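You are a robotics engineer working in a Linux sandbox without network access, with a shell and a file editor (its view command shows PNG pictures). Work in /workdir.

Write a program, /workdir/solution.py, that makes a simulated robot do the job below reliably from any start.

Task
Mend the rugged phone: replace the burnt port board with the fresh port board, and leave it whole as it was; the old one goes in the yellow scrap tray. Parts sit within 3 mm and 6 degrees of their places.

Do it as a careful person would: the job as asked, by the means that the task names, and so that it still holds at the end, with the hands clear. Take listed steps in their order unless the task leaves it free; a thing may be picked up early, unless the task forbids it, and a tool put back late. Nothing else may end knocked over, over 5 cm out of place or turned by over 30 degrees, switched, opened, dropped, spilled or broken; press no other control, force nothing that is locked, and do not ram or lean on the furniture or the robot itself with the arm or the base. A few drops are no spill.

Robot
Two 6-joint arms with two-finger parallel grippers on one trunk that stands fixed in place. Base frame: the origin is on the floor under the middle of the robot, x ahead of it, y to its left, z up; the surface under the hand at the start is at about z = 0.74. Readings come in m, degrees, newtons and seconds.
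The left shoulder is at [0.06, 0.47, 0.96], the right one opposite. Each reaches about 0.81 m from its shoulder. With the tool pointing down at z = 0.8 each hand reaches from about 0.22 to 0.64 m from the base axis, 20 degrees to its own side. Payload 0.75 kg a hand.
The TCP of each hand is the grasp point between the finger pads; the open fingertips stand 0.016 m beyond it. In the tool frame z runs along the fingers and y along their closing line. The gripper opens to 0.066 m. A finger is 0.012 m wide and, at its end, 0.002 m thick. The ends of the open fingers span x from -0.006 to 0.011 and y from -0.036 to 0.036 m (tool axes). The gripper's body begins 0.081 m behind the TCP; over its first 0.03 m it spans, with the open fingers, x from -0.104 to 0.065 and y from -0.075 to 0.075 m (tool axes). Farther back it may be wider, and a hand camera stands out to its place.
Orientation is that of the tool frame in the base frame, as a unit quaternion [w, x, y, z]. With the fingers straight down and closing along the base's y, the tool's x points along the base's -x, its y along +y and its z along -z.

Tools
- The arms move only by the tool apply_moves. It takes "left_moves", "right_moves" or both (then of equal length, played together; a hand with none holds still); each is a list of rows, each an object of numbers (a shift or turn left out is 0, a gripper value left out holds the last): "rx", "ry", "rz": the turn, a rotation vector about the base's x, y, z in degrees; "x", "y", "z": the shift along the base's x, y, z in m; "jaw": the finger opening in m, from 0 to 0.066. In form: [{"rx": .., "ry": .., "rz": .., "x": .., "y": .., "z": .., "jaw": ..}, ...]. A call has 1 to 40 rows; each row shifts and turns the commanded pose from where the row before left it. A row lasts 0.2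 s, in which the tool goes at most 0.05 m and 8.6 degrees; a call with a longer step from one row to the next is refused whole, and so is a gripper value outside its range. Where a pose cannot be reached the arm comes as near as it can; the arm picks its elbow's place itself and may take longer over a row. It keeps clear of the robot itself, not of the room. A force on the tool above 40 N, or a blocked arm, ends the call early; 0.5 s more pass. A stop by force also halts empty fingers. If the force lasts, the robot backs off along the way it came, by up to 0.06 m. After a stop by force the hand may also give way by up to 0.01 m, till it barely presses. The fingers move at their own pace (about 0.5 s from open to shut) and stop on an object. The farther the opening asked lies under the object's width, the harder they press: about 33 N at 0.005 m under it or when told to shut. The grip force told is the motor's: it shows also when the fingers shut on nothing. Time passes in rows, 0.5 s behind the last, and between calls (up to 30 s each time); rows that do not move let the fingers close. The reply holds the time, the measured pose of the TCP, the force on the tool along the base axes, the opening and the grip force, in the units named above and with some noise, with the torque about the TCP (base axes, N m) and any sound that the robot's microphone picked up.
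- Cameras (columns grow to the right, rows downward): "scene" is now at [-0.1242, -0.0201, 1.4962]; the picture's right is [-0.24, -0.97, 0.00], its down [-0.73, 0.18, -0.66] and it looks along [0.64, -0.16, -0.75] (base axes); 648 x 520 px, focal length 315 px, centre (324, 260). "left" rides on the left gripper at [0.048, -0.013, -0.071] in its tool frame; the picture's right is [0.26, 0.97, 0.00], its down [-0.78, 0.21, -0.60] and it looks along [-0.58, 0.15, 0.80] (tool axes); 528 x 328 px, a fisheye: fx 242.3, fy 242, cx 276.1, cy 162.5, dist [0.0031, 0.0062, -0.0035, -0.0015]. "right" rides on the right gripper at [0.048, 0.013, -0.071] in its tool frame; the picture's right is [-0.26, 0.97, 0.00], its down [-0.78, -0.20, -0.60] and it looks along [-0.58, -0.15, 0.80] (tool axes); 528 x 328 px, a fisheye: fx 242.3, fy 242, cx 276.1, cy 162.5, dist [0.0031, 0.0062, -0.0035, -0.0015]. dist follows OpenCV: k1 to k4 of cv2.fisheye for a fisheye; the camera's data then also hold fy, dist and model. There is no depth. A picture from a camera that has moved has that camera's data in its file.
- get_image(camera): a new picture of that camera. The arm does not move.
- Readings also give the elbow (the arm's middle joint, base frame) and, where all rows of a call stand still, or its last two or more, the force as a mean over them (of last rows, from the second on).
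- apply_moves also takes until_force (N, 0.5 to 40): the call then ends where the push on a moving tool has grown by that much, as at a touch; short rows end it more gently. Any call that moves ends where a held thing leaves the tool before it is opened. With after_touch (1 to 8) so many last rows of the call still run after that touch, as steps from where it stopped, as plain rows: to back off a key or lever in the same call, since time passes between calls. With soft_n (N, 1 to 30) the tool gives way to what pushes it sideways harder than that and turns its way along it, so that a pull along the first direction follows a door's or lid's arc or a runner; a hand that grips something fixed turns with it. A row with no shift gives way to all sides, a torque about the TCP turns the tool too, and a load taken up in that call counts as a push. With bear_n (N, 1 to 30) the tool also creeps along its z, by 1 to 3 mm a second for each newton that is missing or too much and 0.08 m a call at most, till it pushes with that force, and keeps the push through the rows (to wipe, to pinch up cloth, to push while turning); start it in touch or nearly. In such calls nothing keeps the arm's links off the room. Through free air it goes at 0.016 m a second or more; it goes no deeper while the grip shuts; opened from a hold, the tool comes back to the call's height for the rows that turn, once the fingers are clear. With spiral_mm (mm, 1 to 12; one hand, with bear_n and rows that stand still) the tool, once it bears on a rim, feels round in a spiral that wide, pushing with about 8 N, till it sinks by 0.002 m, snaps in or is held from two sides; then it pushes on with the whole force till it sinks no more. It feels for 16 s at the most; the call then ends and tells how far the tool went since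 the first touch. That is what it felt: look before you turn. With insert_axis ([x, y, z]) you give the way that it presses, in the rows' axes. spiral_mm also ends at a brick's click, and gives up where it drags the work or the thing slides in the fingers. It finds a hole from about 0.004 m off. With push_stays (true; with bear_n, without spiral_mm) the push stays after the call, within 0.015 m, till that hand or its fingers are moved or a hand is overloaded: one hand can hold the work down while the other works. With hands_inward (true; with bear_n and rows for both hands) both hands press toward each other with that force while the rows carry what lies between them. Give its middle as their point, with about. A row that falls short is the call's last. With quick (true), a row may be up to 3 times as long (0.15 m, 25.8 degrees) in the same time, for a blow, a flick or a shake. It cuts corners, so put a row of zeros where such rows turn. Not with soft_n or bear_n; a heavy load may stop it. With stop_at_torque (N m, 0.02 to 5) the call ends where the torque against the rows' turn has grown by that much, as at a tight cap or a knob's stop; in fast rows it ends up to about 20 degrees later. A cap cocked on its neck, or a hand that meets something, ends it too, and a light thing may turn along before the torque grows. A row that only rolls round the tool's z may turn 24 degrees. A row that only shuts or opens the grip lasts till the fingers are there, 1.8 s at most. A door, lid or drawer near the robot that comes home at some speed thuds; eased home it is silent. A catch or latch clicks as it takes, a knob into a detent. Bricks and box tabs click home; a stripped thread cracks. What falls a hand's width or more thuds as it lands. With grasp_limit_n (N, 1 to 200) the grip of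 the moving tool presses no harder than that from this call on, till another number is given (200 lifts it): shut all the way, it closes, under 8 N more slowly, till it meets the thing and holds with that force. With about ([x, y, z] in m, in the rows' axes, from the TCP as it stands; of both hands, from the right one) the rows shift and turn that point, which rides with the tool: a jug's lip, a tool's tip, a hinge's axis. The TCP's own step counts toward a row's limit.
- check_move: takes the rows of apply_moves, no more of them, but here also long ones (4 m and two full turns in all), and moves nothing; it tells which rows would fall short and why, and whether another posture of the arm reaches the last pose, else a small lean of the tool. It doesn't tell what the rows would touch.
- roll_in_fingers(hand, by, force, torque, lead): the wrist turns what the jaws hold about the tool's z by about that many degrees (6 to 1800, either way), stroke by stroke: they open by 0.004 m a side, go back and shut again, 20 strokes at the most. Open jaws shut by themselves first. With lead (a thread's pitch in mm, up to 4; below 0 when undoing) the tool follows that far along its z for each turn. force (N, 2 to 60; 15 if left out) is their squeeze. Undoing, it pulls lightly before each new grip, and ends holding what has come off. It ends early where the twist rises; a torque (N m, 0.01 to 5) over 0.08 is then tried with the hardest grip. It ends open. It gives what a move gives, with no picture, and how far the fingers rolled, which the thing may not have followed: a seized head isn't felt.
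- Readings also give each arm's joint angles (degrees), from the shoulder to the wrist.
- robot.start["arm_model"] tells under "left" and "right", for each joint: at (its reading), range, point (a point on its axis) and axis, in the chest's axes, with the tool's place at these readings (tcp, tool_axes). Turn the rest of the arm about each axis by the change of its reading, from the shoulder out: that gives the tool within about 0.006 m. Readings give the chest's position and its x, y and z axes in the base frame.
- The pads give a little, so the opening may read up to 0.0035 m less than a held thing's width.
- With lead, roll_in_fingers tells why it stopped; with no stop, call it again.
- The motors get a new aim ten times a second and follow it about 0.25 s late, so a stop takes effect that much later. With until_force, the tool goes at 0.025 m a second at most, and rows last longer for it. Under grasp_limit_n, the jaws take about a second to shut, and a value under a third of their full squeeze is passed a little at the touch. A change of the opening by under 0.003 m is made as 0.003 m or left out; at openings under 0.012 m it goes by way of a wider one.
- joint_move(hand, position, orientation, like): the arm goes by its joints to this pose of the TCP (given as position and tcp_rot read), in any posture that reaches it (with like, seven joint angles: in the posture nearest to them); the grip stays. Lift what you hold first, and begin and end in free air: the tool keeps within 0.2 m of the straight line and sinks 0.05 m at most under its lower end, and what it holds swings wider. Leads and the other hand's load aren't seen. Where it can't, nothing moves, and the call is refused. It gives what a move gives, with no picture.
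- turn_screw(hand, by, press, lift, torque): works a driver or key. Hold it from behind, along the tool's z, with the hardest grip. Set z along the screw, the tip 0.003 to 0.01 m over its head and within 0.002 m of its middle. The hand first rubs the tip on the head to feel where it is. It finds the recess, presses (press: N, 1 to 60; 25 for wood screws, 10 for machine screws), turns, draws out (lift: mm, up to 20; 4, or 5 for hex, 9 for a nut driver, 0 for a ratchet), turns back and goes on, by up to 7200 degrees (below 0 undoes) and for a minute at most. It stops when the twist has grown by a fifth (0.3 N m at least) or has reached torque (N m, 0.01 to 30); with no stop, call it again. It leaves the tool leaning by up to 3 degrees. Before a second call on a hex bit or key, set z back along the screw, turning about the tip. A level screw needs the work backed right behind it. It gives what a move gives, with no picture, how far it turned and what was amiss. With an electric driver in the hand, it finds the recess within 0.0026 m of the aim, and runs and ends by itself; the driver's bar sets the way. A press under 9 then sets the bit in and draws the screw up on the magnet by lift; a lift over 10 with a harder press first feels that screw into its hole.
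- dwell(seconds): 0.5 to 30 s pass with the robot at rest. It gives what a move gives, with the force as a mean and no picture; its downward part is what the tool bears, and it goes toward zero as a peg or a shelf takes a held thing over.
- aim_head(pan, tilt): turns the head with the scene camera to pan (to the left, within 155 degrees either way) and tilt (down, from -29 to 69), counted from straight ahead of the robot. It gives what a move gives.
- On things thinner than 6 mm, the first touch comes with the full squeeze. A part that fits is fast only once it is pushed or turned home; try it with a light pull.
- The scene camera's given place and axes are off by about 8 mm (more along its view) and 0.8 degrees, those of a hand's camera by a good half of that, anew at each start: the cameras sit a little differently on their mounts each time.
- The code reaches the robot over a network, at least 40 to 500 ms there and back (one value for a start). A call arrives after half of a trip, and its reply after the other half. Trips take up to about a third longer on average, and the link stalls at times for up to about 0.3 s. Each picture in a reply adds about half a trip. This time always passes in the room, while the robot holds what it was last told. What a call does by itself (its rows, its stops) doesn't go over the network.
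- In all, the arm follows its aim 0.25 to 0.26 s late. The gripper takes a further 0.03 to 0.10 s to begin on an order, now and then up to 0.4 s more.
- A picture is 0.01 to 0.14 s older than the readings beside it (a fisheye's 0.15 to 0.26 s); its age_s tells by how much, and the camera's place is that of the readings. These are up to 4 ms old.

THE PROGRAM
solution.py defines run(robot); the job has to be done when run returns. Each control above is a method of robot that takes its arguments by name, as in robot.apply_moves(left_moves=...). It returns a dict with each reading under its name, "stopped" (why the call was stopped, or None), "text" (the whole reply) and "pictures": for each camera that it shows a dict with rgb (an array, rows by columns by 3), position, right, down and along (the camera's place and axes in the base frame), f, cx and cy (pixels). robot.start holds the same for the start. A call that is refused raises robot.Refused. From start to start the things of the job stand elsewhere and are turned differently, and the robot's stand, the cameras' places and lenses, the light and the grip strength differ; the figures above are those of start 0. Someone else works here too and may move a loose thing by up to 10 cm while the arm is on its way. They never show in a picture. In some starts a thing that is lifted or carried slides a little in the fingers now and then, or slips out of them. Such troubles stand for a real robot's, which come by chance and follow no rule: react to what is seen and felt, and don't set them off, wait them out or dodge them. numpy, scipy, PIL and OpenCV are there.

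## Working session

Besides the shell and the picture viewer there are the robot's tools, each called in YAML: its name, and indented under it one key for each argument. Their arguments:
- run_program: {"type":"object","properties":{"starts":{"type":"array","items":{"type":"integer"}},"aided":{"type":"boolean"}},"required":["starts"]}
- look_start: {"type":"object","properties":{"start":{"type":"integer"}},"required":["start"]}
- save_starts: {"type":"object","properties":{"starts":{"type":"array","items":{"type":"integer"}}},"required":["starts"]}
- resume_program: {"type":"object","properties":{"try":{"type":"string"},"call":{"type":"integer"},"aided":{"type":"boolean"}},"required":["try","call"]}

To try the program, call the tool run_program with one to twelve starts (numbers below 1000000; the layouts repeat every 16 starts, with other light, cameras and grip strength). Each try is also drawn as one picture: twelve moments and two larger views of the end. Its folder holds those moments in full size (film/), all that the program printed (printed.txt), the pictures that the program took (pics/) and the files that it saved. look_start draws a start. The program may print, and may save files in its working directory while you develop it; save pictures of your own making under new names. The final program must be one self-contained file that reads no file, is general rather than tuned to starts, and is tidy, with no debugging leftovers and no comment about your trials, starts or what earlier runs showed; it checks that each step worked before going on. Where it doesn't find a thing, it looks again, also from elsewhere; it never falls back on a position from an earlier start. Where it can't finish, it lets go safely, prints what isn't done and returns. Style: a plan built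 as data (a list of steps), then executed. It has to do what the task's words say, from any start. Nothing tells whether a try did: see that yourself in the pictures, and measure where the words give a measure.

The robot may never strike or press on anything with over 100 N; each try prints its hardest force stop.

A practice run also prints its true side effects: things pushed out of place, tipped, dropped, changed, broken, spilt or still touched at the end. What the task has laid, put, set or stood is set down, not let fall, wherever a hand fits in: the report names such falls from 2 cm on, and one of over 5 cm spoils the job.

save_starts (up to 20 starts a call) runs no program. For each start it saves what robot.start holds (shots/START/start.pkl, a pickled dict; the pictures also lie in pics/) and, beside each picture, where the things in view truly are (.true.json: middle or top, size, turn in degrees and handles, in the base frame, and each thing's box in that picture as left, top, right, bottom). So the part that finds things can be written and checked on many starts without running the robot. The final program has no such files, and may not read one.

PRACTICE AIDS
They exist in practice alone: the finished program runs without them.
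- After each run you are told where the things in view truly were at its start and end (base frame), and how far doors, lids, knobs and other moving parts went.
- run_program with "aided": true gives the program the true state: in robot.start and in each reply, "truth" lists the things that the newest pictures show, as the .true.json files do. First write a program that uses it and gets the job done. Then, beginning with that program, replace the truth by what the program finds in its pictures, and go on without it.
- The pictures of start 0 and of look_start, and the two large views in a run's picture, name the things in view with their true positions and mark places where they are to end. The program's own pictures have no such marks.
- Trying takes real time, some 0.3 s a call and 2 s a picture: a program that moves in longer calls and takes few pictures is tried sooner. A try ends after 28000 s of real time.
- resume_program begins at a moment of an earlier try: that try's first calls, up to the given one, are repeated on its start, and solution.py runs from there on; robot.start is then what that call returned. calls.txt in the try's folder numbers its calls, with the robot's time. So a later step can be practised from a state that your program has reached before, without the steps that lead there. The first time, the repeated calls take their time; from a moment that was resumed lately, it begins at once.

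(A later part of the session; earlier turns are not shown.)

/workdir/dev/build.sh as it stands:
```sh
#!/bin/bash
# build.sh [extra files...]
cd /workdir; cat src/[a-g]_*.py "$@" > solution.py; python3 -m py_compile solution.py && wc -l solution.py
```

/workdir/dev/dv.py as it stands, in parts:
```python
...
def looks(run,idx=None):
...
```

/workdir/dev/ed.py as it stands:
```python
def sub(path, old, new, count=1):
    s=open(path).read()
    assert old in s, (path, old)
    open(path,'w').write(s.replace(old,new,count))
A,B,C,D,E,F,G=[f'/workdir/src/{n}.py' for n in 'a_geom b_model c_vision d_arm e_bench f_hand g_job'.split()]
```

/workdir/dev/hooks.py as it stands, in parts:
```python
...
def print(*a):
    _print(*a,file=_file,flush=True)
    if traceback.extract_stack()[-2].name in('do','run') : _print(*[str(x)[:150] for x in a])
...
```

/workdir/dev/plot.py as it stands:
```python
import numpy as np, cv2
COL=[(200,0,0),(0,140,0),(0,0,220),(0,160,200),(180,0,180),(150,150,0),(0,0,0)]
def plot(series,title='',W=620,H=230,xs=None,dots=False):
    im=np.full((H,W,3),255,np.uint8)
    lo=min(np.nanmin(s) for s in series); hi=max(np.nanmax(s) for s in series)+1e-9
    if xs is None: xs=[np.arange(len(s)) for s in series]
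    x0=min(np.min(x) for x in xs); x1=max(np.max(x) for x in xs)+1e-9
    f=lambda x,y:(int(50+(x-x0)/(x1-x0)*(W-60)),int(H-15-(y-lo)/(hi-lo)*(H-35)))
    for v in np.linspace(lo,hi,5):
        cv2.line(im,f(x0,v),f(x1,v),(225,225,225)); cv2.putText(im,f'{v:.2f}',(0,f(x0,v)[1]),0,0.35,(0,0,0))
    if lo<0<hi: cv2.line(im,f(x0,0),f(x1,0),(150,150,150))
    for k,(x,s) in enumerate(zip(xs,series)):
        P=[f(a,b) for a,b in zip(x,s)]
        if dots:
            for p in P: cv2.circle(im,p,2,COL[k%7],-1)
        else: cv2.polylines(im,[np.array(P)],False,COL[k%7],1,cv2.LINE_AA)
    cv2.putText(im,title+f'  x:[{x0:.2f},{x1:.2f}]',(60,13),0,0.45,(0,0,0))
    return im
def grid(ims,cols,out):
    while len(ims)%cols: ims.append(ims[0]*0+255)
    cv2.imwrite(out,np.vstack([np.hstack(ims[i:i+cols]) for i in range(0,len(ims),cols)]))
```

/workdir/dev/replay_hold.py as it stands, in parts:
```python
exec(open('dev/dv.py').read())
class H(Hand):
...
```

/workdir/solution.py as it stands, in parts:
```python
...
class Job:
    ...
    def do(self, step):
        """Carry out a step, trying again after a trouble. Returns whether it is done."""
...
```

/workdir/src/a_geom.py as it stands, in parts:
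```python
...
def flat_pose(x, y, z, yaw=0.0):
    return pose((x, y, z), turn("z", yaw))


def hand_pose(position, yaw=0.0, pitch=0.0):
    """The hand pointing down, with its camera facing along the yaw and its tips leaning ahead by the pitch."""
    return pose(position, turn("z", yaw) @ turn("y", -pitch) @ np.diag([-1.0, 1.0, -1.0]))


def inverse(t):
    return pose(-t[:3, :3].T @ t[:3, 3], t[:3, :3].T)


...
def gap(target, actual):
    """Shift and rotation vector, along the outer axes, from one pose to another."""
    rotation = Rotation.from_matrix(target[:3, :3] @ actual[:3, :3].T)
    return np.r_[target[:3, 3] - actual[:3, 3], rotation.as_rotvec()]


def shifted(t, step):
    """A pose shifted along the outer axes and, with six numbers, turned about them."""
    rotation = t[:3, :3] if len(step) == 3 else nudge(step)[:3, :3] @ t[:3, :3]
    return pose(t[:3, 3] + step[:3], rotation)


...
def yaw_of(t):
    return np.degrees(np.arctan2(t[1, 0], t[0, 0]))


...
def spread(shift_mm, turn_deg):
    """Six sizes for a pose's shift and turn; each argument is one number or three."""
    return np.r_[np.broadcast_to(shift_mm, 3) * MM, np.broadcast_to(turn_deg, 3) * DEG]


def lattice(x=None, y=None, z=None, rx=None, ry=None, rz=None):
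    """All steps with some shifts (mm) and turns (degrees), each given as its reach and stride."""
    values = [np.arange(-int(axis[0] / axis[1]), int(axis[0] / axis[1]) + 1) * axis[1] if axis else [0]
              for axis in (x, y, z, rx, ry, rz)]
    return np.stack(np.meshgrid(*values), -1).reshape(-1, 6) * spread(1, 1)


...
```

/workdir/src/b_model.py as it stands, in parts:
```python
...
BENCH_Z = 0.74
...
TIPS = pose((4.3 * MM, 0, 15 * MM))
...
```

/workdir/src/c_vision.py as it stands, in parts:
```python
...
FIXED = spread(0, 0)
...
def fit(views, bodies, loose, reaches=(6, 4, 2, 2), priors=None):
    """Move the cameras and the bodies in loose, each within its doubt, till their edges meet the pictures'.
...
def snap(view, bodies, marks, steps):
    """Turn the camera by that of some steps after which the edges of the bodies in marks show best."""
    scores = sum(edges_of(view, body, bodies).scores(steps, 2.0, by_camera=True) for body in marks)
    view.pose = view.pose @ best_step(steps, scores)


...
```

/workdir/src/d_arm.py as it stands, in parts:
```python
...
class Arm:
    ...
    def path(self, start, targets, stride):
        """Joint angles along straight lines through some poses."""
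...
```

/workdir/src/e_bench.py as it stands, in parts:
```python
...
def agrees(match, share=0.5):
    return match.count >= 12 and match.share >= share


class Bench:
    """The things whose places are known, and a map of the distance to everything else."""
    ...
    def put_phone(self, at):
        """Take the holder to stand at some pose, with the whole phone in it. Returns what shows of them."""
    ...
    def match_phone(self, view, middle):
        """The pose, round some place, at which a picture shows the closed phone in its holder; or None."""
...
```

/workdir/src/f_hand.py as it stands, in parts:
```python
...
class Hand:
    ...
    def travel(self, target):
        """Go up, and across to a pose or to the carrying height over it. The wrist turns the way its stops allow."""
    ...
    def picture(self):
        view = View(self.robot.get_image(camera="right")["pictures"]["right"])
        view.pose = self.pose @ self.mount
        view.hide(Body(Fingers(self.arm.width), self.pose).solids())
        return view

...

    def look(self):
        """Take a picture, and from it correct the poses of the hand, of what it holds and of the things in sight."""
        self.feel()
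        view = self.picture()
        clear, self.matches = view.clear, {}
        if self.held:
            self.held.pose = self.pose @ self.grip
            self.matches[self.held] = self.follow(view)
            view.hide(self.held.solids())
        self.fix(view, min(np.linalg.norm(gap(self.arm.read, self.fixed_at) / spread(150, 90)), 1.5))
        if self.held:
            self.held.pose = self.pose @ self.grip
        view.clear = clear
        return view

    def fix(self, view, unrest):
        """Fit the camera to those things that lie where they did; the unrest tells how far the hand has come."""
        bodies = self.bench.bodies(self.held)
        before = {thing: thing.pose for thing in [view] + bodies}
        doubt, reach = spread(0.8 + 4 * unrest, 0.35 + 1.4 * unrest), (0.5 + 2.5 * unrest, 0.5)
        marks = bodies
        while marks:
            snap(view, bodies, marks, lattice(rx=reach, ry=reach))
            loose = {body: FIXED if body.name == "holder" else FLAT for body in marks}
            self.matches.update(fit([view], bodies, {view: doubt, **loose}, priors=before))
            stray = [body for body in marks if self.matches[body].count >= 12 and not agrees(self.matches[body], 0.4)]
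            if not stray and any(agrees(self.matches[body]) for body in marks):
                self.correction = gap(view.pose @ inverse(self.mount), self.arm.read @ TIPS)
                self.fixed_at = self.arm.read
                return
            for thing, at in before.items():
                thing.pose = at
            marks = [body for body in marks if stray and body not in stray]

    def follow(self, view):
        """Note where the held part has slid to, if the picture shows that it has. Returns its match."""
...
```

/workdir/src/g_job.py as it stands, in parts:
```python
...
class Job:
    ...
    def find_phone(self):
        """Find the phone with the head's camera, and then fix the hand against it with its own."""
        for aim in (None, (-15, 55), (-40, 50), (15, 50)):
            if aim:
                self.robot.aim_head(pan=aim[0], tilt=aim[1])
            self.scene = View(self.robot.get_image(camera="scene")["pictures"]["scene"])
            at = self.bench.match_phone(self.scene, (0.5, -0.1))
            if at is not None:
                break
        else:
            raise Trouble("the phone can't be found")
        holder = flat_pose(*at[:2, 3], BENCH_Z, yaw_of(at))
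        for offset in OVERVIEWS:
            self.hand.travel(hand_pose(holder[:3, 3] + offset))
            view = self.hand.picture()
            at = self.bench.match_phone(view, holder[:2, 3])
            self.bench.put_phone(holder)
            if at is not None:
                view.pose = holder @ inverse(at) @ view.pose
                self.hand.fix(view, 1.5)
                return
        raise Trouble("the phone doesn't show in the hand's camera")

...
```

```bash
cd /workdir && cat > /tmp/b.py <<'EOF'
exec(open('dev/dv.py').read())
import json,os
rng=np.random.default_rng(0)
tot=[]
for r in sorted(os.listdir('runs')):
    if r[:3] not in ('029','030','031','028') or not os.path.exists(f'runs/{r}/looks.pkl'): continue
    V=looks(r,[0])
    if not V: continue
    u=V[0]; true=u.pose; holder=u.bench.things['holder'].pose
    out=[]
    for k in range(5):
        v=u; hand=u.L['read']@TIPS
        if k: hand=shifted(u.hand,rng.normal(size=6)*spread(9,(3,4,3)))
        v.pose=hand@u.L['mount']; b=Bench(); g=b.put_phone(holder); t=time.time()
        e0=gap(v.pose,true)/spread(1,1)
        snap(v,g,g,lattice(rx=(12,0.7),ry=(12,0.7),rz=(9,3)))
        m=fit([v],g,{v:spread(15,4),**dict.fromkeys(g,FIXED)},(8,6,4,3,2))
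        ok=min(x.share for x in m.values()); tot.append(ok>0.6)
        out.append(f'{ok:.2f}'+(str(e0.round(0)) if ok<0.7 or k==0 else ''))
    print(r,' '.join(out),f'{time.time()-t:.1f}s')
print(np.mean(tot))
EOF
python3 /tmp/b.py
```

```text
028_start0 0.99[ 13. -12.   0.  -3.   1.   6.] 0.99 0.99 0.99 0.99 1.2s
028_start11 0.98[-1.  8. -2. -1. -1. -0.] 0.98 0.98 0.98 0.98 1.1s
028_start3 0.98[-9. -6. -1. -2. -0.  2.] 0.98 0.98 0.98 0.98 1.3s
028_start7 0.99[-9. -8.  1. -3.  2.  3.] 0.99 0.99 0.99 0.99 1.2s
029_start16 0.95[  6. -12.  -0.  -2.   1.   7.] 0.94 0.94 0.95 0.95 1.3s
029_start17 0.96[ -9. -11.   1.  -1.   2.  -0.] 0.96 0.96 0.96 0.96 1.2s
029_start18 0.95[18.  7.  3.  1.  1. -5.] 0.95 0.95 0.95 0.95 1.2s
029_start19 0.93[-11.  -8.  -2.  -2.  -1.   3.] 0.93 0.93 0.93 0.93 1.2s
029_start20 0.92[-1. -8. -8. -3. -5.  1.] 0.91 0.92 0.91 0.92 1.2s
029_start21 0.93[ 4. -8.  0.  0.  1. -1.] 0.92 0.92 0.92 0.93 1.2s
029_start22 0.98[ -1. -18.   2.   1.  -0.  -3.] 0.98 0.98 0.98 0.98 1.4s
029_start23 0.92[-5. -3. -1. -3.  2.  1.] 0.92 0.92 0.92 0.92 1.2s
030_start16 0.97[  7. -12.   1.  -2.   1.   7.] 0.97 0.97 0.97 0.97 1.2s
030_start21 0.93[ 5. -7.  2. -0.  2. -1.] 0.93 0.93 0.93 0.93 1.3s
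031_start16 0.97[  7. -11.   0.  -3.   1.   7.] 0.97 0.97 0.97 0.97 1.2s
031_start17 0.97[ -7. -10.   2.  -1.   2.  -0.] 0.97 0.97 0.97 0.97 1.2s
031_start18 0.95[18.  7.  2.  1.  1. -5.] 0.95 0.95 0.95 0.96 1.1s
031_start19 0.94[-9. -6. -1. -2.  0.  2.] 0.94 0.94 0.94 0.95 1.2s
031_start20 0.92[ -2. -11.  -9.  -3.  -5.   2.] 0.92 0.92 0.92 0.92 1.2s
031_start22 0.97[ -0. -17.   2.   1.  -0.  -3.] 0.97 0.97 0.97 0.97 1.1s
1.0
```

```bash
cd /workdir && python3 - <<'EOF'
exec(open('dev/ed.py').read())
sub(G,'''        holder = flat_pose(*at[:2, 3], BENCH_Z, yaw_of(at))
        for offset in OVERVIEWS:
            self.hand.travel(hand_pose(holder[:3, 3] + offset))
            view = self.hand.picture()
            at = self.bench.match_phone(view, holder[:2, 3])
            self.bench.put_phone(holder)
            if at is not None:
                view.pose = holder @ inverse(at) @ view.pose
                self.hand.fix(view, 1.5)
                return
''','''        group = self.bench.put_phone(flat_pose(*at[:2, 3], BENCH_Z, yaw_of(at)))
        for offset in OVERVIEWS:
            self.hand.travel(hand_pose(np.r_[self.bench.middle, BENCH_Z] + offset))
            if self.hand.orient(group):
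                return
''')
sub(F,'''    def look(self):
''','''    def orient(self, group):
        """Fix the hand against some bodies while it may still be far off. Returns whether they showed."""
        view = self.picture()
        snap(view, group, group, lattice(rx=(12, 0.7), ry=(12, 0.7), rz=(9, 3)))
        matches = fit([view], group, {view: spread(15, 4), **dict.fromkeys(group, FIXED)}, (8, 6, 4, 3, 2))
        return all(agrees(match, 0.6) for match in matches.values()) and self.fix(view, 1.5)

    def look(self):
''')
sub(F,'''        """Fit the camera to those things that lie where they did; the unrest tells how far the hand has come."""''',
'''        """Fit the camera to those things that lie where they did, and return whether any do.

        The unrest tells how far the hand has come since it was last fixed.
        """''')
sub(F,'''                self.fixed_at = self.arm.read
                return
''','''                self.fixed_at = self.arm.read
                return True
''')
sub(F,'''            marks = [body for body in marks if stray and body not in stray]
''','''            marks = [body for body in marks if stray and body not in stray]
        return False
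''')
EOF
dev/build.sh dev/hooks.py
```

```text
1481 solution.py
```

run_program:
  starts: [18,19,20,23]
  aided: true

```text
start 18: the program ran to its end; ended at 260 s after 174 calls; force stops 0; side effects: none; picture: runs/032_start18/film.png
truly, at the start (base frame, m): fresh port board middle [0.354, -0.047, 0.756], turned -153.0 degrees; orange back cover middle [0.5, -0.116, 0.768], turned 180.0 degrees; yellow scrap tray top [0.357, -0.163, 0.744], turned -176.0 degrees; board rest middle [0.354, -0.047, 0.746], turned -153.0 degrees; yellow scrap tray middle [0.357, -0.163, 0.752], turned -176.0 degrees; rugged phone middle [0.5, -0.135, 0.759], turned 180.0 degrees; leaflet middle [0.527, -0.493, 0.873], turned -174.0 degrees
truly, at the end (base frame, m): fresh port board middle [0.354, -0.047, 0.756], turned -153.0 degrees; speaker module middle [0.422, -0.09, 0.744], turned -180.0 degrees; large battery middle [0.479, -0.285, 0.745], turned 105.0 degrees; orange back cover middle [0.61, -0.248, 0.751], turned 150.0 degrees; burnt port board middle [0.478, -0.067, 0.767], turned -176.0 degrees; yellow scrap tray top [0.356, -0.165, 0.744], turned -177.0 degrees; yellow scrap tray middle [0.356, -0.165, 0.752], turned -177.0 degrees; board rest middle [0.354, -0.047, 0.746], turned -153.0 degrees; rugged phone middle [0.489, -0.13, 0.762], turned -170.0 degrees; leaflet middle [0.527, -0.493, 0.873], turned -174.0 degrees
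put the burnt board in the tray: the burnt board slipped out of the fingers
put the burnt board in the tray: the burnt board isn't where it was
put the burnt board in the tray: the burnt board isn't where it was
put the burnt board in the tray: the burnt board isn't where it was
put the burnt board in the tray: the burnt board isn't where it was
Not done: put the burnt board in the tray; put the fresh board in; put the speaker back; put the battery back; press the cover home; draw the hand awa

start 19: the program ran to its end; ended at 427 s after 300 calls; force stops 0; side effects: none; picture: runs/032_start19/film.png
truly, at the start (base frame, m): fresh port board middle [0.418, -0.067, 0.756], turned 163.0 degrees; orange back cover middle [0.55, -0.166, 0.768], turned 180.0 degrees; yellow scrap tray top [0.4, -0.255, 0.744], turned -180.0 degrees; board rest middle [0.418, -0.067, 0.746], turned 163.0 degrees; yellow scrap tray middle [0.4, -0.255, 0.752], turned -180.0 degrees; rugged phone middle [0.55, -0.185, 0.759], turned 180.0 degrees; leaflet middle [0.571, -0.526, 0.873], turned -172.0 degrees
truly, at the end (base frame, m): fresh port board middle [0.55, -0.123, 0.761], turned 180.0 degrees; orange back cover middle [0.55, -0.166, 0.768], turned -180.0 degrees; burnt port board middle [0.398, -0.256, 0.748], turned 179.0 degrees; yellow scrap tray top [0.4, -0.255, 0.744], turned -180.0 degrees; yellow scrap tray middle [0.4, -0.255, 0.752], turned -180.0 degrees; board rest middle [0.418, -0.067, 0.746], turned 163.0 degrees; rugged phone middle [0.55, -0.185, 0.759], turned -180.0 degrees; leaflet middle [0.571, -0.526, 0.873], turned -172.0 degrees
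The phone is mended, and the burnt board lies in the tray.

start 20: the program ran to its end; ended at 1105 s after 690 calls; force stops 1, the hardest at 40 N; side effects: none; picture: runs/032_start20/film.png
truly, at the start (base frame, m): fresh port board middle [0.337, -0.024, 0.756], turned 173.0 degrees; orange back cover middle [0.5, -0.116, 0.768], turned 180.0 degrees; yellow scrap tray top [0.35, -0.205, 0.744], turned -180.0 degrees; board rest middle [0.337, -0.024, 0.746], turned 173.0 degrees; rugged phone middle [0.5, -0.135, 0.759], turned 180.0 degrees; yellow scrap tray middle [0.35, -0.205, 0.752], turned -180.0 degrees; leaflet middle [0.515, -0.484, 0.873], turned 176.0 degrees
truly, at the end (base frame, m): fresh port board middle [0.499, -0.074, 0.761], turned 180.0 degrees; large battery middle [0.499, -0.118, 0.762], turned 180.0 degrees; orange back cover middle [0.468, -0.115, 0.77], turned -172.0 degrees; burnt port board middle [0.349, -0.204, 0.748], turned 180.0 degrees; yellow scrap tray top [0.35, -0.205, 0.744], turned 180.0 degrees; yellow scrap tray middle [0.35, -0.205, 0.752], turned 180.0 degrees; board rest middle [0.337, -0.024, 0.746], turned 173.0 degrees; rugged phone middle [0.5, -0.135, 0.759], turned 180.0 degrees; leaflet middle [0.515, -0.484, 0.873], turned 176.0 degrees
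press the cover home: the cover doesn't come to rest over its seat
press the cover home: the cover doesn't come to rest over its seat
press the cover home: the arm was stopped in row 4 (right hand): the force on the tool passed its limit at 40 N (the readings are from after the stop)
press the cover home: the arm was stopped in row 4 (right hand): the arm was blocked; the commanded pose is now the measured one
press the cover home: the cover isn't in its seat
Not done: press the cover home; draw the hand away.

start 23: the program ran to its end; ended at 413 s after 291 calls; force stops 0; side effects: none; picture: runs/032_start23/film.png
truly, at the start (base frame, m): fresh port board middle [0.329, -0.042, 0.756], turned -175.0 degrees; orange back cover middle [0.5, -0.116, 0.768], turned 180.0 degrees; yellow scrap tray top [0.35, -0.205, 0.744], turned -180.0 degrees; yellow scrap tray middle [0.35, -0.205, 0.752], turned -180.0 degrees; rugged phone middle [0.5, -0.135, 0.759], turned 180.0 degrees; board rest middle [0.329, -0.042, 0.746], turned -175.0 degrees; leaflet middle [0.536, -0.478, 0.873], turned 173.0 degrees
truly, at the end (base frame, m): fresh port board middle [0.499, -0.073, 0.761], turned -180.0 degrees; orange back cover middle [0.5, -0.116, 0.768], turned 180.0 degrees; burnt port board middle [0.352, -0.205, 0.748], turned -180.0 degrees; yellow scrap tray top [0.35, -0.205, 0.744], turned -180.0 degrees; board rest middle [0.329, -0.042, 0.746], turned -175.0 degrees; yellow scrap tray middle [0.35, -0.205, 0.752], turned -180.0 degrees; rugged phone middle [0.5, -0.135, 0.759], turned 180.0 degrees; leaflet middle [0.536, -0.478, 0.873], turned 173.0 degrees
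put the speaker back: the speaker isn't where it was
The phone is mended, and the burnt board lies in the tray.
```

```bash
cd /workdir && grep -n "==" runs/032_start18/log.txt; awk '/== take the speaker/,0' runs/032_start18/log.txt | cut -c1-230 | head -70
```

```text
1:== make the arms ready (t=0, call 0)
2:== calibrate the hand's camera (t=4, call 3)
4:== find the phone (t=6, call 5)
6:== find the tray and the fresh board (t=11, call 8)
30:== take the cover off (t=20, call 12)
55:== take the battery out (t=73, call 48)
74:== take the speaker out (t=119, call 79)
93:== put the burnt board in the tray (t=156, call 106)
== take the speaker out (t=119, call 79)
  124 #82 L22 take tips [-16.9  65.4  49.4] dc [ 2.1 -0.1  0.1 -1.  -0.7 -0.4] hold:0.84/259 phon:0.85/950 cove:0.98/60 batt:0.94/198 spea:0.72/92 burn:0.75/73 tray:1.00/61
  127 #84 L23 take tips [-13.9  61.8  23.4] dc [-0.1  0.2 -0.3  0.1  0.   0.1] hold:0.81/253 phon:0.87/804 batt:0.98/161 spea:0.73/84 burn:0.84/63 tray:0.93/27
         settle H-2.4,0.1,-2.0,0.2 -> [ 0.6  0.6  0.9  0.1 -0.2 -0. ]
  129 #86 L24 take tips [-16.5  61.1  20.9] dc [ 0.3 -0.1  0.4  0.  -0.  -0. ] hold:0.82/267 phon:0.85/775 batt:0.97/162 spea:0.74/84 burn:0.78/68 tray:1.00/29
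  132 #88 L25 take tips [-17.2  61.4  15.8] dc [-0.1  0.1 -0.4 -0.   0.   0.1] hold:0.81/277 phon:0.85/734 batt:0.99/152 spea:0.75/84 burn:0.74/72 tray:0.97/31
         settle H1.0,0.5,-1.1,0.1 H-1.3,-1.9,-2.0,0.0 -> [-0.1 -0.3 -0.1 -0.2  0.1  0.1]
         settle H0.9,-0.7,-2.1,0.2 -> [ 0.  -0.6 -0.5 -0.   0.2 -0.1]
  140 #94 L26 hold tips [-17.2  62.5  13.1] dc [-0.2 -0.   0.1 -0.   0.  -0. ] hold:0.80/270 phon:0.85/646 batt:0.98/137 spea:0.85/68 burn:0.68/59 tray:0.84/32
  142 #96 L27 take tips [-17.5  61.6  26.3] dc [ 0.3 -0.1 -0.   0.1 -0.  -0. ] spea:1.00/152 hold:0.82/265 phon:0.84/739 batt:0.97/169 burn:0.75/28 tray:0.98/42
         held [-0.6  0.2  4.8] at [-16.9  61.4  21.4  -0.1   0.1  -0.6] w 0.0189 [([0.482, -0.074, 0.775], 179.0, 0)]
  147 #99 L28 lay_aside tips [-80.8  46.6  40.8] dc [-0.4  0.4  0.2 -0.  -0.2  0.3] spea:1.00/152 hold:1.00/248 phon:0.86/291 batt:0.96/183 burn:0.90/39 tray:0.79/90 boar:1.00/35
         held [-0.6  0.2  4.8] at [-80.2  46.4  36.    0.2  -0.3   0.7] w 0.0189 [([0.419, -0.089, 0.79], -180.0, 0)]
  150 #101 L29 set_down tips [-82.1  42.4  -0.7] dc [-0.1  0.   0.1  0.1  0.2  0. ] spea:1.00/152 hold:0.94/131 phon:0.81/271 batt:1.00/61 burn:0.95/40 tray:0.74/85 boar:1.00/50 fres:0.82/22
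         held [-0.6  0.2  4.8] at [-81.6  42.1  -5.5  -0.3   0.6   0.1] w 0.0189 [([0.419, -0.093, 0.748], 180.0, 1)]
  152 #103 L30 set_down tips [-79.4  45.6  -4.7] dc [-0.2 -0.1  0.2 -0.   0.  -0. ] spea:1.00/152 hold:0.96/106 phon:0.72/268 batt:1.00/63 burn:0.95/44 tray:0.86/81 boar:1.00/48 fres:0.88/17
         held [-0.6  0.2  4.8] at [-78.8  45.4  -9.5   0.1  -0.2   0.3] w 0.0189 [([0.422, -0.09, 0.744], -180.0, 0)]
         RELEASE speaker [ 0.    0.    0.48  0.09 -0.23  0.  ]
  156 #106 L31 set_down tips [-80.2  43.   44.8] dc [ 0.5 -0.1 -0.2 -0.1 -0.2 -0.1] hold:0.99/293 phon:0.88/354 batt:0.97/175 spea:1.00/84 burn:0.85/46 tray:0.74/90 boar:0.94/32
== put the burnt board in the tray (t=156, call 106)
  161 #109 L32 take tips [14.6 57.8 44.7] dc [ 0.5 -0.1  0.2 -0.4 -0.  -0.4] hold:0.96/181 phon:0.86/927 cove:0.97/174 batt:0.95/150 burn:0.87/76
  163 #111 L33 take tips [14.  61.2 21.6] dc [-0.   0.2 -0.1  0.   0.   0.2] hold:0.99/104 phon:0.81/881 cove:0.97/70 batt:0.97/129 burn:0.85/82
  163 #112 L34 take tips [14.  61.2 21.6] dc [-0.  0.  0.  0.  0.  0.] hold:0.99/105 phon:0.82/881 cove:0.97/69 batt:0.97/129 burn:0.75/85
  166 #114 L35 take tips [14.1 61.7 14.3] dc [-0.1 -0.1 -0.1 -0.   0.1 -0. ] hold:0.99/89 phon:0.83/866 cove:0.89/47 batt:0.98/99 burn:0.72/80
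         settle H-0.8,-1.7,-1.7,-0.2 H1.5,1.7,0.9,0.2 -> [ 0.6  0.1  0.3  0.  -0.   0. ]
         settle H0.6,-0.1,-1.8,0.0 -> [-0.1 -0.6 -0.5 -0.   0.1 -0.1]
  174 #120 L36 hold tips [13.4 61.5 11.8] dc [-0.3  0.1  0.1  0.   0.   0.1] hold:0.99/91 phon:0.84/845 cove:0.98/41 batt:0.98/91 burn:0.48/61
         refit burnt board 0.73/62 [ 1.3 64.1  7.   0.  -0.  -5.5] 
  177 #122 L37 take tips [13.2 64.6 24.6] dc [ 0.3  0.1 -0.8 -0.2 -0.3 -0.1] burn:0.93/377 hold:0.98/120 phon:0.55/816 cove:0.99/77 batt:0.98/120
         SLID [14.6 -1.4  6.3] at [-1.3 67.5 18.5  1.7  0.6 -5. ] w 0.0115 [([0.497, -0.069, 0.773], 177.0, 3)]
       STOP stopped in row 5 (right hand): the held thing left the tool; the commanded pose is now the measured one
put the burnt board in the tray: the burnt board slipped out of the fingers
  187 #129 L38 find tips [-145.6   37.7  111.6] dc [-0.2 -0.7 -0.3  1.4 -0.1  0.2] hold:0.95/343 phon:0.26/1044 cove:0.92/290 spea:0.89/84 tray:0.97/211 boar:1.00/130 fres:0.82/130
         refit burnt board 0.74/89 [-14.4  71.7   7.    0.   -0.    2.9] 
         refit burnt board 0.50/102 [-53.4  29.3   0.    0.    0.  -86.1] 
         refit burnt board 0.66/91 [ -11.6   71.9    7.1    0.     0.  -177.2] 
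         refit burnt board 0.51/89 [-55.2  40.    0.    0.    0.  -86. ] 
         refit burnt board 0.72/86 [ 3.5 72.5  7.1  0.  -0.   2.3] 
         refit burnt board 0.54/89 [-53.5  53.3   0.    0.   -0.   88.7] 
      locate burnt board [466.2 -70.  757.    0.   -0.    3.9]
  193 #132 L39 take tips [-1.  67.8 46.1] dc [-0.4  0.4  1.1 -1.2  0.  -0.2] hold:0.69/218 phon:0.21/945 cove:0.97/187 batt:0.96/150 burn:0.29/76
         refit burnt board 0.55/78 [-17.1  69.7   7.1   0.   -0.    4.2] 
  196 #134 L40 take tips [-2.7 72.  20.4] dc [-0.3  0.2 -0.3 -0.1 -0.   0. ] hold:0.62/174 phon:0.21/851 cove:0.96/74 batt:0.97/98 burn:0.36/92
         refit burnt board 0.35/93 [-15.3  69.6   7.1   0.   -0.    7.9] 
put the burnt board in the tray: the burnt board isn't where it was
  205 #140 L41 find tips [-104.9   72.2  111.5] dc [ 0.8 -0.4 -0.6  1.3 -0.  -0. ] hold:0.95/357 phon:0.22/720 cove:0.86/155 batt:1.00/68 spea:0.89/92 tray:0.98/163 boar:1.00/88 fres:0.98/96
         refit burnt board 0.80/93 [-15.6  70.4   7.1   0.   -0.    3.5] 
         refit burnt board 0.64/86 [ -14.6   70.5    7.1    0.     0.  -176.6] 
         refit burnt board 0.57/91 [ -31.3   69.8    7.1    0.     0.  -178. ] 
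         refit burnt board 0.44/93 [-52.   24.5   0.    0.    0.  -91.2] 
         refit burnt board 0.38/82 [  13.8   72.1    7.1    0.     0.  -177. ] 
         refit burnt board 0.53/90 [-31.5  69.5   7.1   0.   -0.    3.3] 
      locate burnt board [464.9 -71.4 757.   -0.   -0.    4.4]
  211 #143 L42 take tips [ 1.1 69.9 47.7] dc [ 0.8  0.8  0.1 -1.5  0.2 -0.4] hold:0.70/217 phon:0.21/964 cove:0.98/215 batt:0.96/146 burn:0.62/76
  214 #145 L43 take tips [-1.1 70.7 20.7] dc [ 0.5  0.  -0.2 -0.1 -0.1  0.2] hold:0.51/171 phon:0.20/841 cove:0.95/79 batt:0.97/103 burn:0.41/91
         refit burnt board 0.40/93 [-14.7  70.    7.1   0.   -0.    3.3] 
put the burnt board in the tray: the burnt board isn't where it was
  223 #151 L44 find tips [-106.8   73.4  109.9] dc [-1.5 -0.9  0.1  1.5 -0.1  0.1] hold:0.95/341 phon:0.17/682 cove:0.83/151 batt:1.00/66 spea:0.93/92 tray:0.98/167 boar:1.00/91 fres:0.99/103
         refit burnt board 0.81/93 [-15.5  70.4   7.1   0.   -0.    3.5] 
         refit burnt board 0.59/87 [ -14.5   70.5    7.1    0.     0.  -176.6] 
         refit burnt board 0.55/92 [-31.4  70.5   7.   -0.   -0.  179.7] 
         refit burnt board 0.42/98 [-55.1  28.8   0.    0.    0.  -82.4] 
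         refit burnt board 0.45/88 [-31.7  70.3   7.1   0.   -0.    0.3] 
         refit burnt board 0.46/90 [ 4.2 71.5  7.1  0.  -0.   3.2] 
      locate burnt board [465.1 -71.3 757.   -0.   -0.    4.5]
  229 #154 L45 take tips [ 0.1 68.5 47.3] dc [ 0.3  0.6  0.6 -1.3  0.1 -0.3] hold:0.68/217 phon:0.14/955 cove:0.98/204 batt:0.96/147 burn:0.53/78
         refit burnt board 0.51/78 [-16.5  70.1   7.1   0.   -0.    3.7] 
  232 #156 L46 take tips [-4.  70.2 20.2] dc [-0.4 -0.2  0.2  0.1 -0.2  0.2] hold:0.64/187 phon:0.21/839 cove:0.95/64 batt:0.98/107 burn:0.38/88
         refit burnt board 0.46/90 [-15.2  69.6   7.1   0.   -0.    3.4] 
put the burnt board in the tray: the burnt board isn't where it was
```

```bash
cd /workdir && awk '/== press the cover/,0' runs/032_start20/log.txt | cut -c1-260 | head -70
```

```text
== press the cover home (t=416, call 258)
  424 #261 L77 take tips [-139.6   28.4   51.9] dc [ 0.3 -0.5  1.6 -1.5  0.2 -0.7] hold:0.99/175 phon:0.77/684 cove:0.99/224 batt:0.96/204 spea:0.87/62 burn:0.96/95 tray:0.90/125 boar:1.00/81 fres:0.89/61
  428 #263 L78 take tips [-135.9   26.    15.8] dc [ 1.2 -0.2  0.  -0.2 -0.3 -0.6] hold:0.92/75 phon:0.78/566 cove:0.97/184 batt:0.99/204 spea:0.75/52 burn:0.69/90 tray:0.88/90 boar:1.00/68 fres:0.75/51
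         settle -1.6,0.5,0.8,0.4 -> [-0.6  1.2  0.8  0.4 -0.   0.7]
  430 #265 L79 take tips [-136.9   25.5   15.9] dc [-0.1  0.2  0.2  0.  -0.   0. ] hold:0.93/74 phon:0.80/577 cove:0.97/183 batt:0.99/204 spea:0.80/51 burn:0.71/87 tray:0.89/95 boar:1.00/65 fres:0.70/50
  433 #267 L80 take tips [-139.    25.2    5.5] dc [ 0.1 -0.2 -0.  -0.   0.  -0.2] hold:0.99/71 phon:0.75/574 cove:0.95/182 batt:0.97/204 spea:0.81/52 burn:0.82/79 tray:0.93/74 boar:1.00/43 fres:0.64/47
         settle H1.5,1.6,1.3,0.2 H-0.3,-0.2,-1.6,0.2 H1.1,1.0,1.1,0.1 H-0.9,-1.0,-1.0,-0.0 -> [ 1.1  1.   0.   0.2 -0.2  0.1]
         settle H-0.3,0.0,-2.2,-0.1 H1.1,1.3,0.7,-0.0 H-1.9,-1.5,-1.5,-0.2 -> [-0.3 -0.2  0.  -0.1  0.1 -0. ]
  449 #277 L81 hold tips [-137.8   26.8    4.8] dc [ 0.6  0.1 -0.1 -0.  -0.1  0.1] hold:0.97/38 phon:0.63/248 cove:0.94/145 batt:0.98/173 burn:0.84/100 tray:0.88/69 boar:0.98/53 fres:0.65/20
  453 #279 L82 take tips [-137.4   26.4   17.8] dc [-0.3  0.3  0.3 -0.   0.2  0.1] cove:0.94/145 phon:0.75/253 batt:0.99/174 burn:0.75/93 tray:0.74/85 boar:1.00/81 fres:0.71/21
         SLID [-0.2 -6.7 14.2] at [-130.8   26.2    3.5   -0.8    0.2  -89.9] w 0.0229 [([0.369, -0.109, 0.764], 90.0, 0)]
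  460 #282 L83 put_in tips [-0.6 12.9 49.1] dc [-1.8  1.5 -1.3  0.7  0.2  2. ] cove:0.83/144 hold:1.00/32
         SLID [-0.1 -7.2 15.1] at [-0.8 20.4 34.1  1.   0.3  1.7] w 0.0229 [([0.5, -0.117, 0.796], -178.0, 2)]
  463 #284 L84 put_in tips [ 1.1 12.9 32.4] dc [-0.2 -0.  -0.8 -0.   0.1  0.1] cove:0.81/144 hold:0.84/69
         SLID [-0.1 -7.2 15.1] at [ 1.2 19.7 17.1 -1.5  0.2 -0. ] w 0.0229 [([0.502, -0.117, 0.78], 180.0, 1)]
         settle H-1.2,-0.6,-4.1,0.2 H-1.4,-1.3,-4.0,0.1 H-0.6,-1.4,-3.4,-0.1 H-0.9,-1.3,-2.7,-0.0 H-0.3,-0.8,-1.7,-0.0 H-0.7,-1.1,-1.2,-0.0 -0.5,-1.2,-0.8,-0.0 -0.4,-1.3,-0.9,-0.1 -> [ 0.1 -0.3 -0.9 -0.2 -0.  -0.2]
  477 #293 L85 put_in tips [ 0.4 12.5 29.9] dc [ 0.6  0.4  0.9  0.3 -0.1 -0.3] cove:0.84/146 hold:1.00/68
         SLID [-0.  -6.9 14.9] at [ 0.5 18.2 14.5 -4.6  0.2 -0.4] w 0.0229 [([0.501, -0.118, 0.776], 179.0, 4)]
         settle H-0.5,0.8,-1.6,0.7 H-0.8,0.3,-4.3,0.6 -> [-0.4 -0.5 -0.7 -0.1 -0.2  0.1]
  481 #296 L86 put_in tips [ 1.5 12.6 29.5] dc [ 1.1 -0.   0.9 -0.  -0.3  0.1] cove:0.85/146 hold:0.72/47
         SLID [-0.1 -6.6 15.1] at [ 1.6 18.  13.9 -4.5  0.3 -0.3] w 0.0229 [([0.502, -0.118, 0.776], 179.0, 4)]
         settle H-1.7,1.1,-1.0,0.6 H-1.0,0.7,-4.1,0.6 H-0.8,-0.5,-1.9,0.1 -> [-0.5 -0.4 -1.2 -0.1  0.1  0.1]
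  487 #300 L87 put_in tips [ 1.7 12.8 29.9] dc [ 1.4 -0.   0.6 -0.  -0.4 -0. ] cove:0.85/147 hold:1.00/33
         SLID [-0.2 -6.6 15.4] at [ 2.  18.2 14.  -4.5 -0.5 -0.3] w 0.0229 [([0.503, -0.118, 0.777], 179.0, 4)]
         settle H-2.1,0.9,-1.1,0.5 H-0.9,0.2,-2.7,0.5 -> [-0.5 -0.4 -0.4 -0.3  0.2 -0. ]
  491 #303 L88 put_in tips [ 1.7 12.8 30.3] dc [ 1.4  0.   1.5  0.  -0.4  0. ] cove:0.86/148 hold:1.00/34
         SLID [-0.2 -6.6 15.8] at [ 2.1 18.1 14.  -4.6 -0.7 -0.3] w 0.0229 [([0.503, -0.118, 0.777], 179.0, 4)]
         settle H-2.1,0.9,-1.1,0.5 H-0.8,-0.9,-0.2,0.6 -0.5,-1.0,-0.1,0.1 -0.6,1.1,-0.3,0.1 -0.6,1.1,-0.2,0.2 -0.7,1.1,-0.2,0.2 -0.9,1.0,-0.1,0.2 -0.9,1.0,-0.1,0.2 -0.9,0.9,-0.1,0.2 H-0.8,0.9,-0.1,0.3 -0.8,-0.6,-0.4,-0.4 -0.8,-0.5,-0.4,-0.3 -> [-0.6 -0.5 -0.6 
  509 #316 L89 put_in tips [ 2.3 12.9 30.8] dc [ 1.9  0.   1.4  0.1 -0.5 -0. ] cove:0.83/150 hold:1.00/37
         SLID [-0.2 -6.7 16.2] at [ 2.6 18.2 14.1 -4.7 -0.8  0.5] w 0.0229 [([0.504, -0.118, 0.777], 180.0, 4)]
         settle H-2.7,0.8,-1.2,-0.3 H-1.6,0.3,-1.6,0.6 -> [ 0.1  0.7 -0.7  0.  -0.2 -0.1]
  513 #319 L90 put_in tips [ 2.1 12.1 32.6] dc [ 2.7  0.9  2.7  0.6 -0.2 -0.6] cove:0.89/150 hold:1.00/42 boar:1.00/53
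         SLID [-0.2 -6.7 16.5] at [ 2.3 17.9 15.7 -3.2  0.1 -0.7] w 0.0229 [([0.503, -0.119, 0.777], 180.0, 3)]
         settle H-2.4,1.1,-2.8,0.8 H-1.0,-1.1,-2.0,0.2 H-0.7,-1.0,-1.9,0.2 H-0.5,-1.0,-1.7,0.1 H-0.4,-1.1,-1.8,0.0 H-0.4,-1.0,-1.6,0.2 -0.6,-0.9,-1.5,-0.1 H-0.3,-0.8,-1.6,-0.2 H-0.3,-0.6,-1.7,-0.1 H-0.5,-0.7,-1.7,0.0 H-0.8,-0.9,-1.7,0.2 H-0.8,-0.9,-1.7,0.2 H-0
  537 #334 L91 put_in tips [ 2.1 12.9 32. ] dc [ 1.4 -0.1  0.8  0.1 -0.2 -0.2] cove:0.82/155 hold:1.00/43 boar:0.98/59
         SLID [-0.2 -6.8 16.9] at [ 2.3 18.4 14.7 -4.2  0.2 -0.2] w 0.0229 [([0.503, -0.118, 0.776], -180.0, 4)]
         settle H-2.3,0.6,-1.8,0.3 H0.1,-0.1,-2.1,0.1 -> [ 0.1 -0.4 -1.1 -0.3 -0.1  0.3]
  541 #337 L92 put_in tips [ 1.7 12.8 31.2] dc [ 2.   0.3  0.3  0.2 -0.2 -0.2] cove:0.85/153 hold:0.82/50 boar:1.00/74
         SLID [-0.3 -6.8 17.2] at [ 1.9 18.4 13.6 -4.   0.3 -0.7] w 0.0229 [([0.503, -0.119, 0.776], 180.0, 4)]
         settle H-2.0,0.6,-0.7,0.8 0.1,-1.1,-1.2,-0.0 0.1,-1.1,-1.2,-0.0 0.1,-1.1,-1.2,-0.0 -> [ 0.5 -0.7 -1.2  0.2  0.2 -0.1]
press the cover home: the cover doesn't come to rest over its seat
  555 #346 L93 put_in tips [ 0.2  6.5 46.1] dc [ 1.9 -0.2  1.7  0.3 -0.3  0. ] cove:0.86/163 boar:0.99/146
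         SLID [-0.3 -6.9 17.4] at [ 0.5 12.3 28.3 -3.8 -0.1 -0. ] w 0.0229 [([0.501, -0.125, 0.79], -180.0, 4)]
  558 #348 L94 put_in tips [ 2.1 10.9 33.5] dc [ 1.2  0.2 -0.   0.1 -0.2 -0.3] cove:0.83/158 hold:0.83/60 boar:0.99/140
         SLID [-0.3 -7.  17.4] at [ 2.4 17.5 16.  -1.1  0.4 -0.9] w 0.0229 [([0.504, -0.122, 0.779], 179.0, 1)]
         settle H-2.4,1.5,-3.0,1.0 H-1.6,-0.4,-1.4,0.4 H-1.0,-0.4,-1.4,0.2 H-0.9,-0.4,-1.5,0.1 H-0.9,-0.5,-1.4,0.1 H-1.0,-0.5,-1.4,0.1 H-1.1,-0.6,-1.4,0.2 H-1.0,-0.6,-1.4,0.1 H-1.1,-0.4,-1.4,0.4 H-0.9,-0.6,-1.5,0.1 H-0.9,-0.5,-1.2,0.2 H-0.8,-0.5,-1.3,0.0 H-0.8
  582 #363 L95 put_in tips [ 0.9 12.5 31.7] dc [ 0.8  0.1  0.   0.1 -0.1 -0.1] cove:0.80/158 hold:0.69/55 boar:0.98/139
         SLID [-0.4 -7.  17.7] at [ 1.4 18.4 13.6 -3.5  0.  -0. ] w 0.0229 [([0.503, -0.121, 0.777], -180.0, 4)]
         settle H-1.4,0.6,-0.7,0.1 -> [-0.3 -0.5 -0.5  0.1  0.1  0.1]
  585 #365 L96 put_in tips [ 0.6 12.8 31.4] dc [ 0.7  0.2  0.2  0.  -0.2 -0.2] cove:0.79/145 hold:0.38/13 phon:0.11/19 boar:0.97/138
         SLID [-0.3 -6.9 18. ] at [ 1.  18.5 12.9 -3.6 -0.1 -0.9] w 0.0229 [([0.504, -0.121, 0.777], 179.0, 4)]
         settle H-1.1,0.5,-0.0,1.0 1.0,-1.5,0.2,-0.1 H1.6,-1.0,0.4,-0.5 1.1,-0.9,0.4,-0.3 H1.3,-0.9,0.4,-0.4 1.2,-0.7,0.3,-0.4 H1.3,-0.8,0.3,-0.5 0.9,-0.6,0.3,-0.2 1.1,-0.5,0.3,-0.2 1.1,-0.6,0.2,-0.3 H0.9,-0.7,0.2,-0.4 -> [ 0.5 -0.3  0.1 -0.1  0.  -0. ]
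  602 #377 L97 put_in tips [-0.2 12.6 31.2] dc [ 0.6  0.2  0.3  0.1 -0.2 -0.2] cove:0.69/158 phon:0.05/20 boar:0.95/117
         SLID [-0.  -6.8 18.4] at [-0.  18.2 12.5 -3.5 -0.4 -0.7] w 0.0229 [([0.504, -0.122, 0.777], 179.0, 4)]
         settle H-0.1,0.8,0.4,0.7 H1.9,-1.1,0.8,-0.2 H2.0,-1.0,0.8,-0.3 H2.0,-0.9,0.9,-0.3 1.1,-0.9,0.5,-0.1 1.2,-0.9,0.6,-0.2 1.3,-0.8,0.5,-0.2 1.0,-1.1,0.7,-0.1 0.9,-1.2,0.9,-0.1 0.9,-1.2,0.9,-0.1 0.8,-1.2,0.8,-0.1 H0.7,-1.2,0.8,-0.2 0.5,-0.9,0.8,0.3 0.4,-0.
  623 #392 L98 put_in tips [-0.1 13.3 31. ] dc [ 0.5  0.2  0.3  0.1 -0.2 -0.2] cove:0.68/161 phon:0.00/28 boar:0.95/117
         SLID [-0.  -6.8 18.5] at [ 0.  19.  12.1 -3.5 -0.1 -0.7] w 0.0229 [([0.505, -0.122, 0.777], 179.0, 4)]
         settle H-0.1,0.0,0.8,0.7 H2.7,-1.5,0.7,-0.2 H1.6,-1.4,0.4,-0.4 H1.6,-1.1,0.3,-0.4 -0.6,-1.2,0.1,0.1 0.9,-1.3,0.1,0.0 H1.9,-1.0,0.1,-0.2 H0.8,-1.1,-0.2,-0.4 0.2,-1.4,-0.2,-0.1 0.7,-1.2,0.0,-0.0 1.2,-0.8,-0.0,-0.2 1.5,-0.8,0.0,-0.3 0.7,-1.0,-0.1,-0.1 0.
  644 #407 L99 put_in tips [-0.6 13.3 32.1] dc [ 0.4  0.1  0.4  0.1 -0.1 -0.1] cove:0.67/166 phon:0.17/41 boar:0.93/117
         SLID [ 0.  -6.8 18.3] at [-0.8 19.6 13.6 -1.9  0.1  0.9] w 0.0229 [([0.506, -0.123, 0.778], 180.0, 3)]
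         settle H0.7,-0.5,-0.7,-0.9 -0.1,-1.6,-1.1,0.1 0.5,-1.1,-1.0,0.0 1.3,-0.9,-0.8,-0.2 1.3,-0.8,-0.9,-0.3 0.9,-0.9,-1.0,-0.3 0.8,-1.0,-1.1,-0.4 0.7,-1.0,-1.2,-0.4 H0.9,-0.9,-1.2,-0.4 0.6,-1.0,-1.3,-0.1 1.1,-1.0,-1.3,-0.3 1.1,-1.0,-1.3,-0.3 1.0,-1.0,-1.3,-
  664 #422 L100 put_in tips [-0.4 13.3 32.6] dc [ 0.3  0.1  0.1 -0.  -0.2 -0.1] cove:0.66/167 phon:0.20/46 boar:0.93/117
         SLID [ 0.2 -6.8 18.2] at [-0.6 19.6 14.2 -1.3 -0.1  0.7] w 0.0229 [([0.507, -0.123, 0.779], 179.0, 2)]
         settle H0.5,-0.6,-1.3,-0.7 H0.6,-1.8,-0.9,-0.3 H0.4,-1.8,-0.9,0.1 H0.6,-2.5,-0.2,-0.1 H0.9,-2.1,-0.4,-0.3 1.2,-1.2,-1.1,-0.1 H1.5,-1.2,-1.1,-0.2 H1.7,-1.4,-0.7,-0.4 H1.1,-1.6,-0.5,-0.2 H0.6,-1.7,-0.7,0.0 H0.7,-1.7,-0.8,-0.2 H0.5,-1.8,-0.7,0.0 0.5,-1.7
  688 #437 L101 put_in tips [-0.9 14.  31.9] dc [ 0.3  0.  -0.   0.  -0.2 -0.1] cove:0.65/184 phon:0.14/58 tray:1.00/15 boar:0.97/90
         SLID [ 0.3 -6.6 18.3] at [-1.3 19.9 13.3 -2.2 -0.1  0.6] w 0.0229 [([0.507, -0.123, 0.778], 178.0, 3)]
         settle H1.2,-0.9,-0.4,-0.6 H1.4,-2.2,-0.0,-0.3 H1.7,-2.0,-0.3,-0.3 H1.5,-2.2,0.2,-0.2 H1.8,-1.9,-0.3,-0.2 H1.7,-2.1,-0.5,-0.3 H1.5,-2.0,-0.3,-0.2 H1.5,-2.0,-0.2,-0.2 H1.6,-1.9,-0.3,-0.4 H1.4,-2.0,-0.4,-0.4 H1.4,-2.0,-0.6,-0.3 H1.4,-1.9,-0.4,-0.2 H1.5,
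  712 #452 L102 put_in tips [-0.8 14.4 31.5] dc [ 0.2  0.1 -0.  -0.  -0.2 -0.1] cove:0.54/173 phon:0.12/59 boar:0.99/71
         SLID [ 0.2 -5.9 18.6] at [-1.1 19.5 12.6 -2.7  0.2  0.9] w 0.0229 [([0.508, -0.123, 0.778], 178.0, 3)]
         settle H1.1,-0.5,0.3,-0.8 H2.0,-1.7,-0.6,-0.4 H2.1,-1.5,-0.5,-0.1 H2.2,-1.6,-0.4,-0.3 H1.8,-1.6,-0.4,-0.7 H1.7,-1.5,-0.3,-0.5 H1.6,-1.7,-0.3,-0.3 H1.5,-1.6,-0.2,-0.4 H1.5,-1.6,-0.2,-0.3 H1.5,-1.6,-0.2,-0.2 H1.5,-1.6,-0.3,-0.2 H1.4,-1.5,-0.2,-0.2 H1.4,
```

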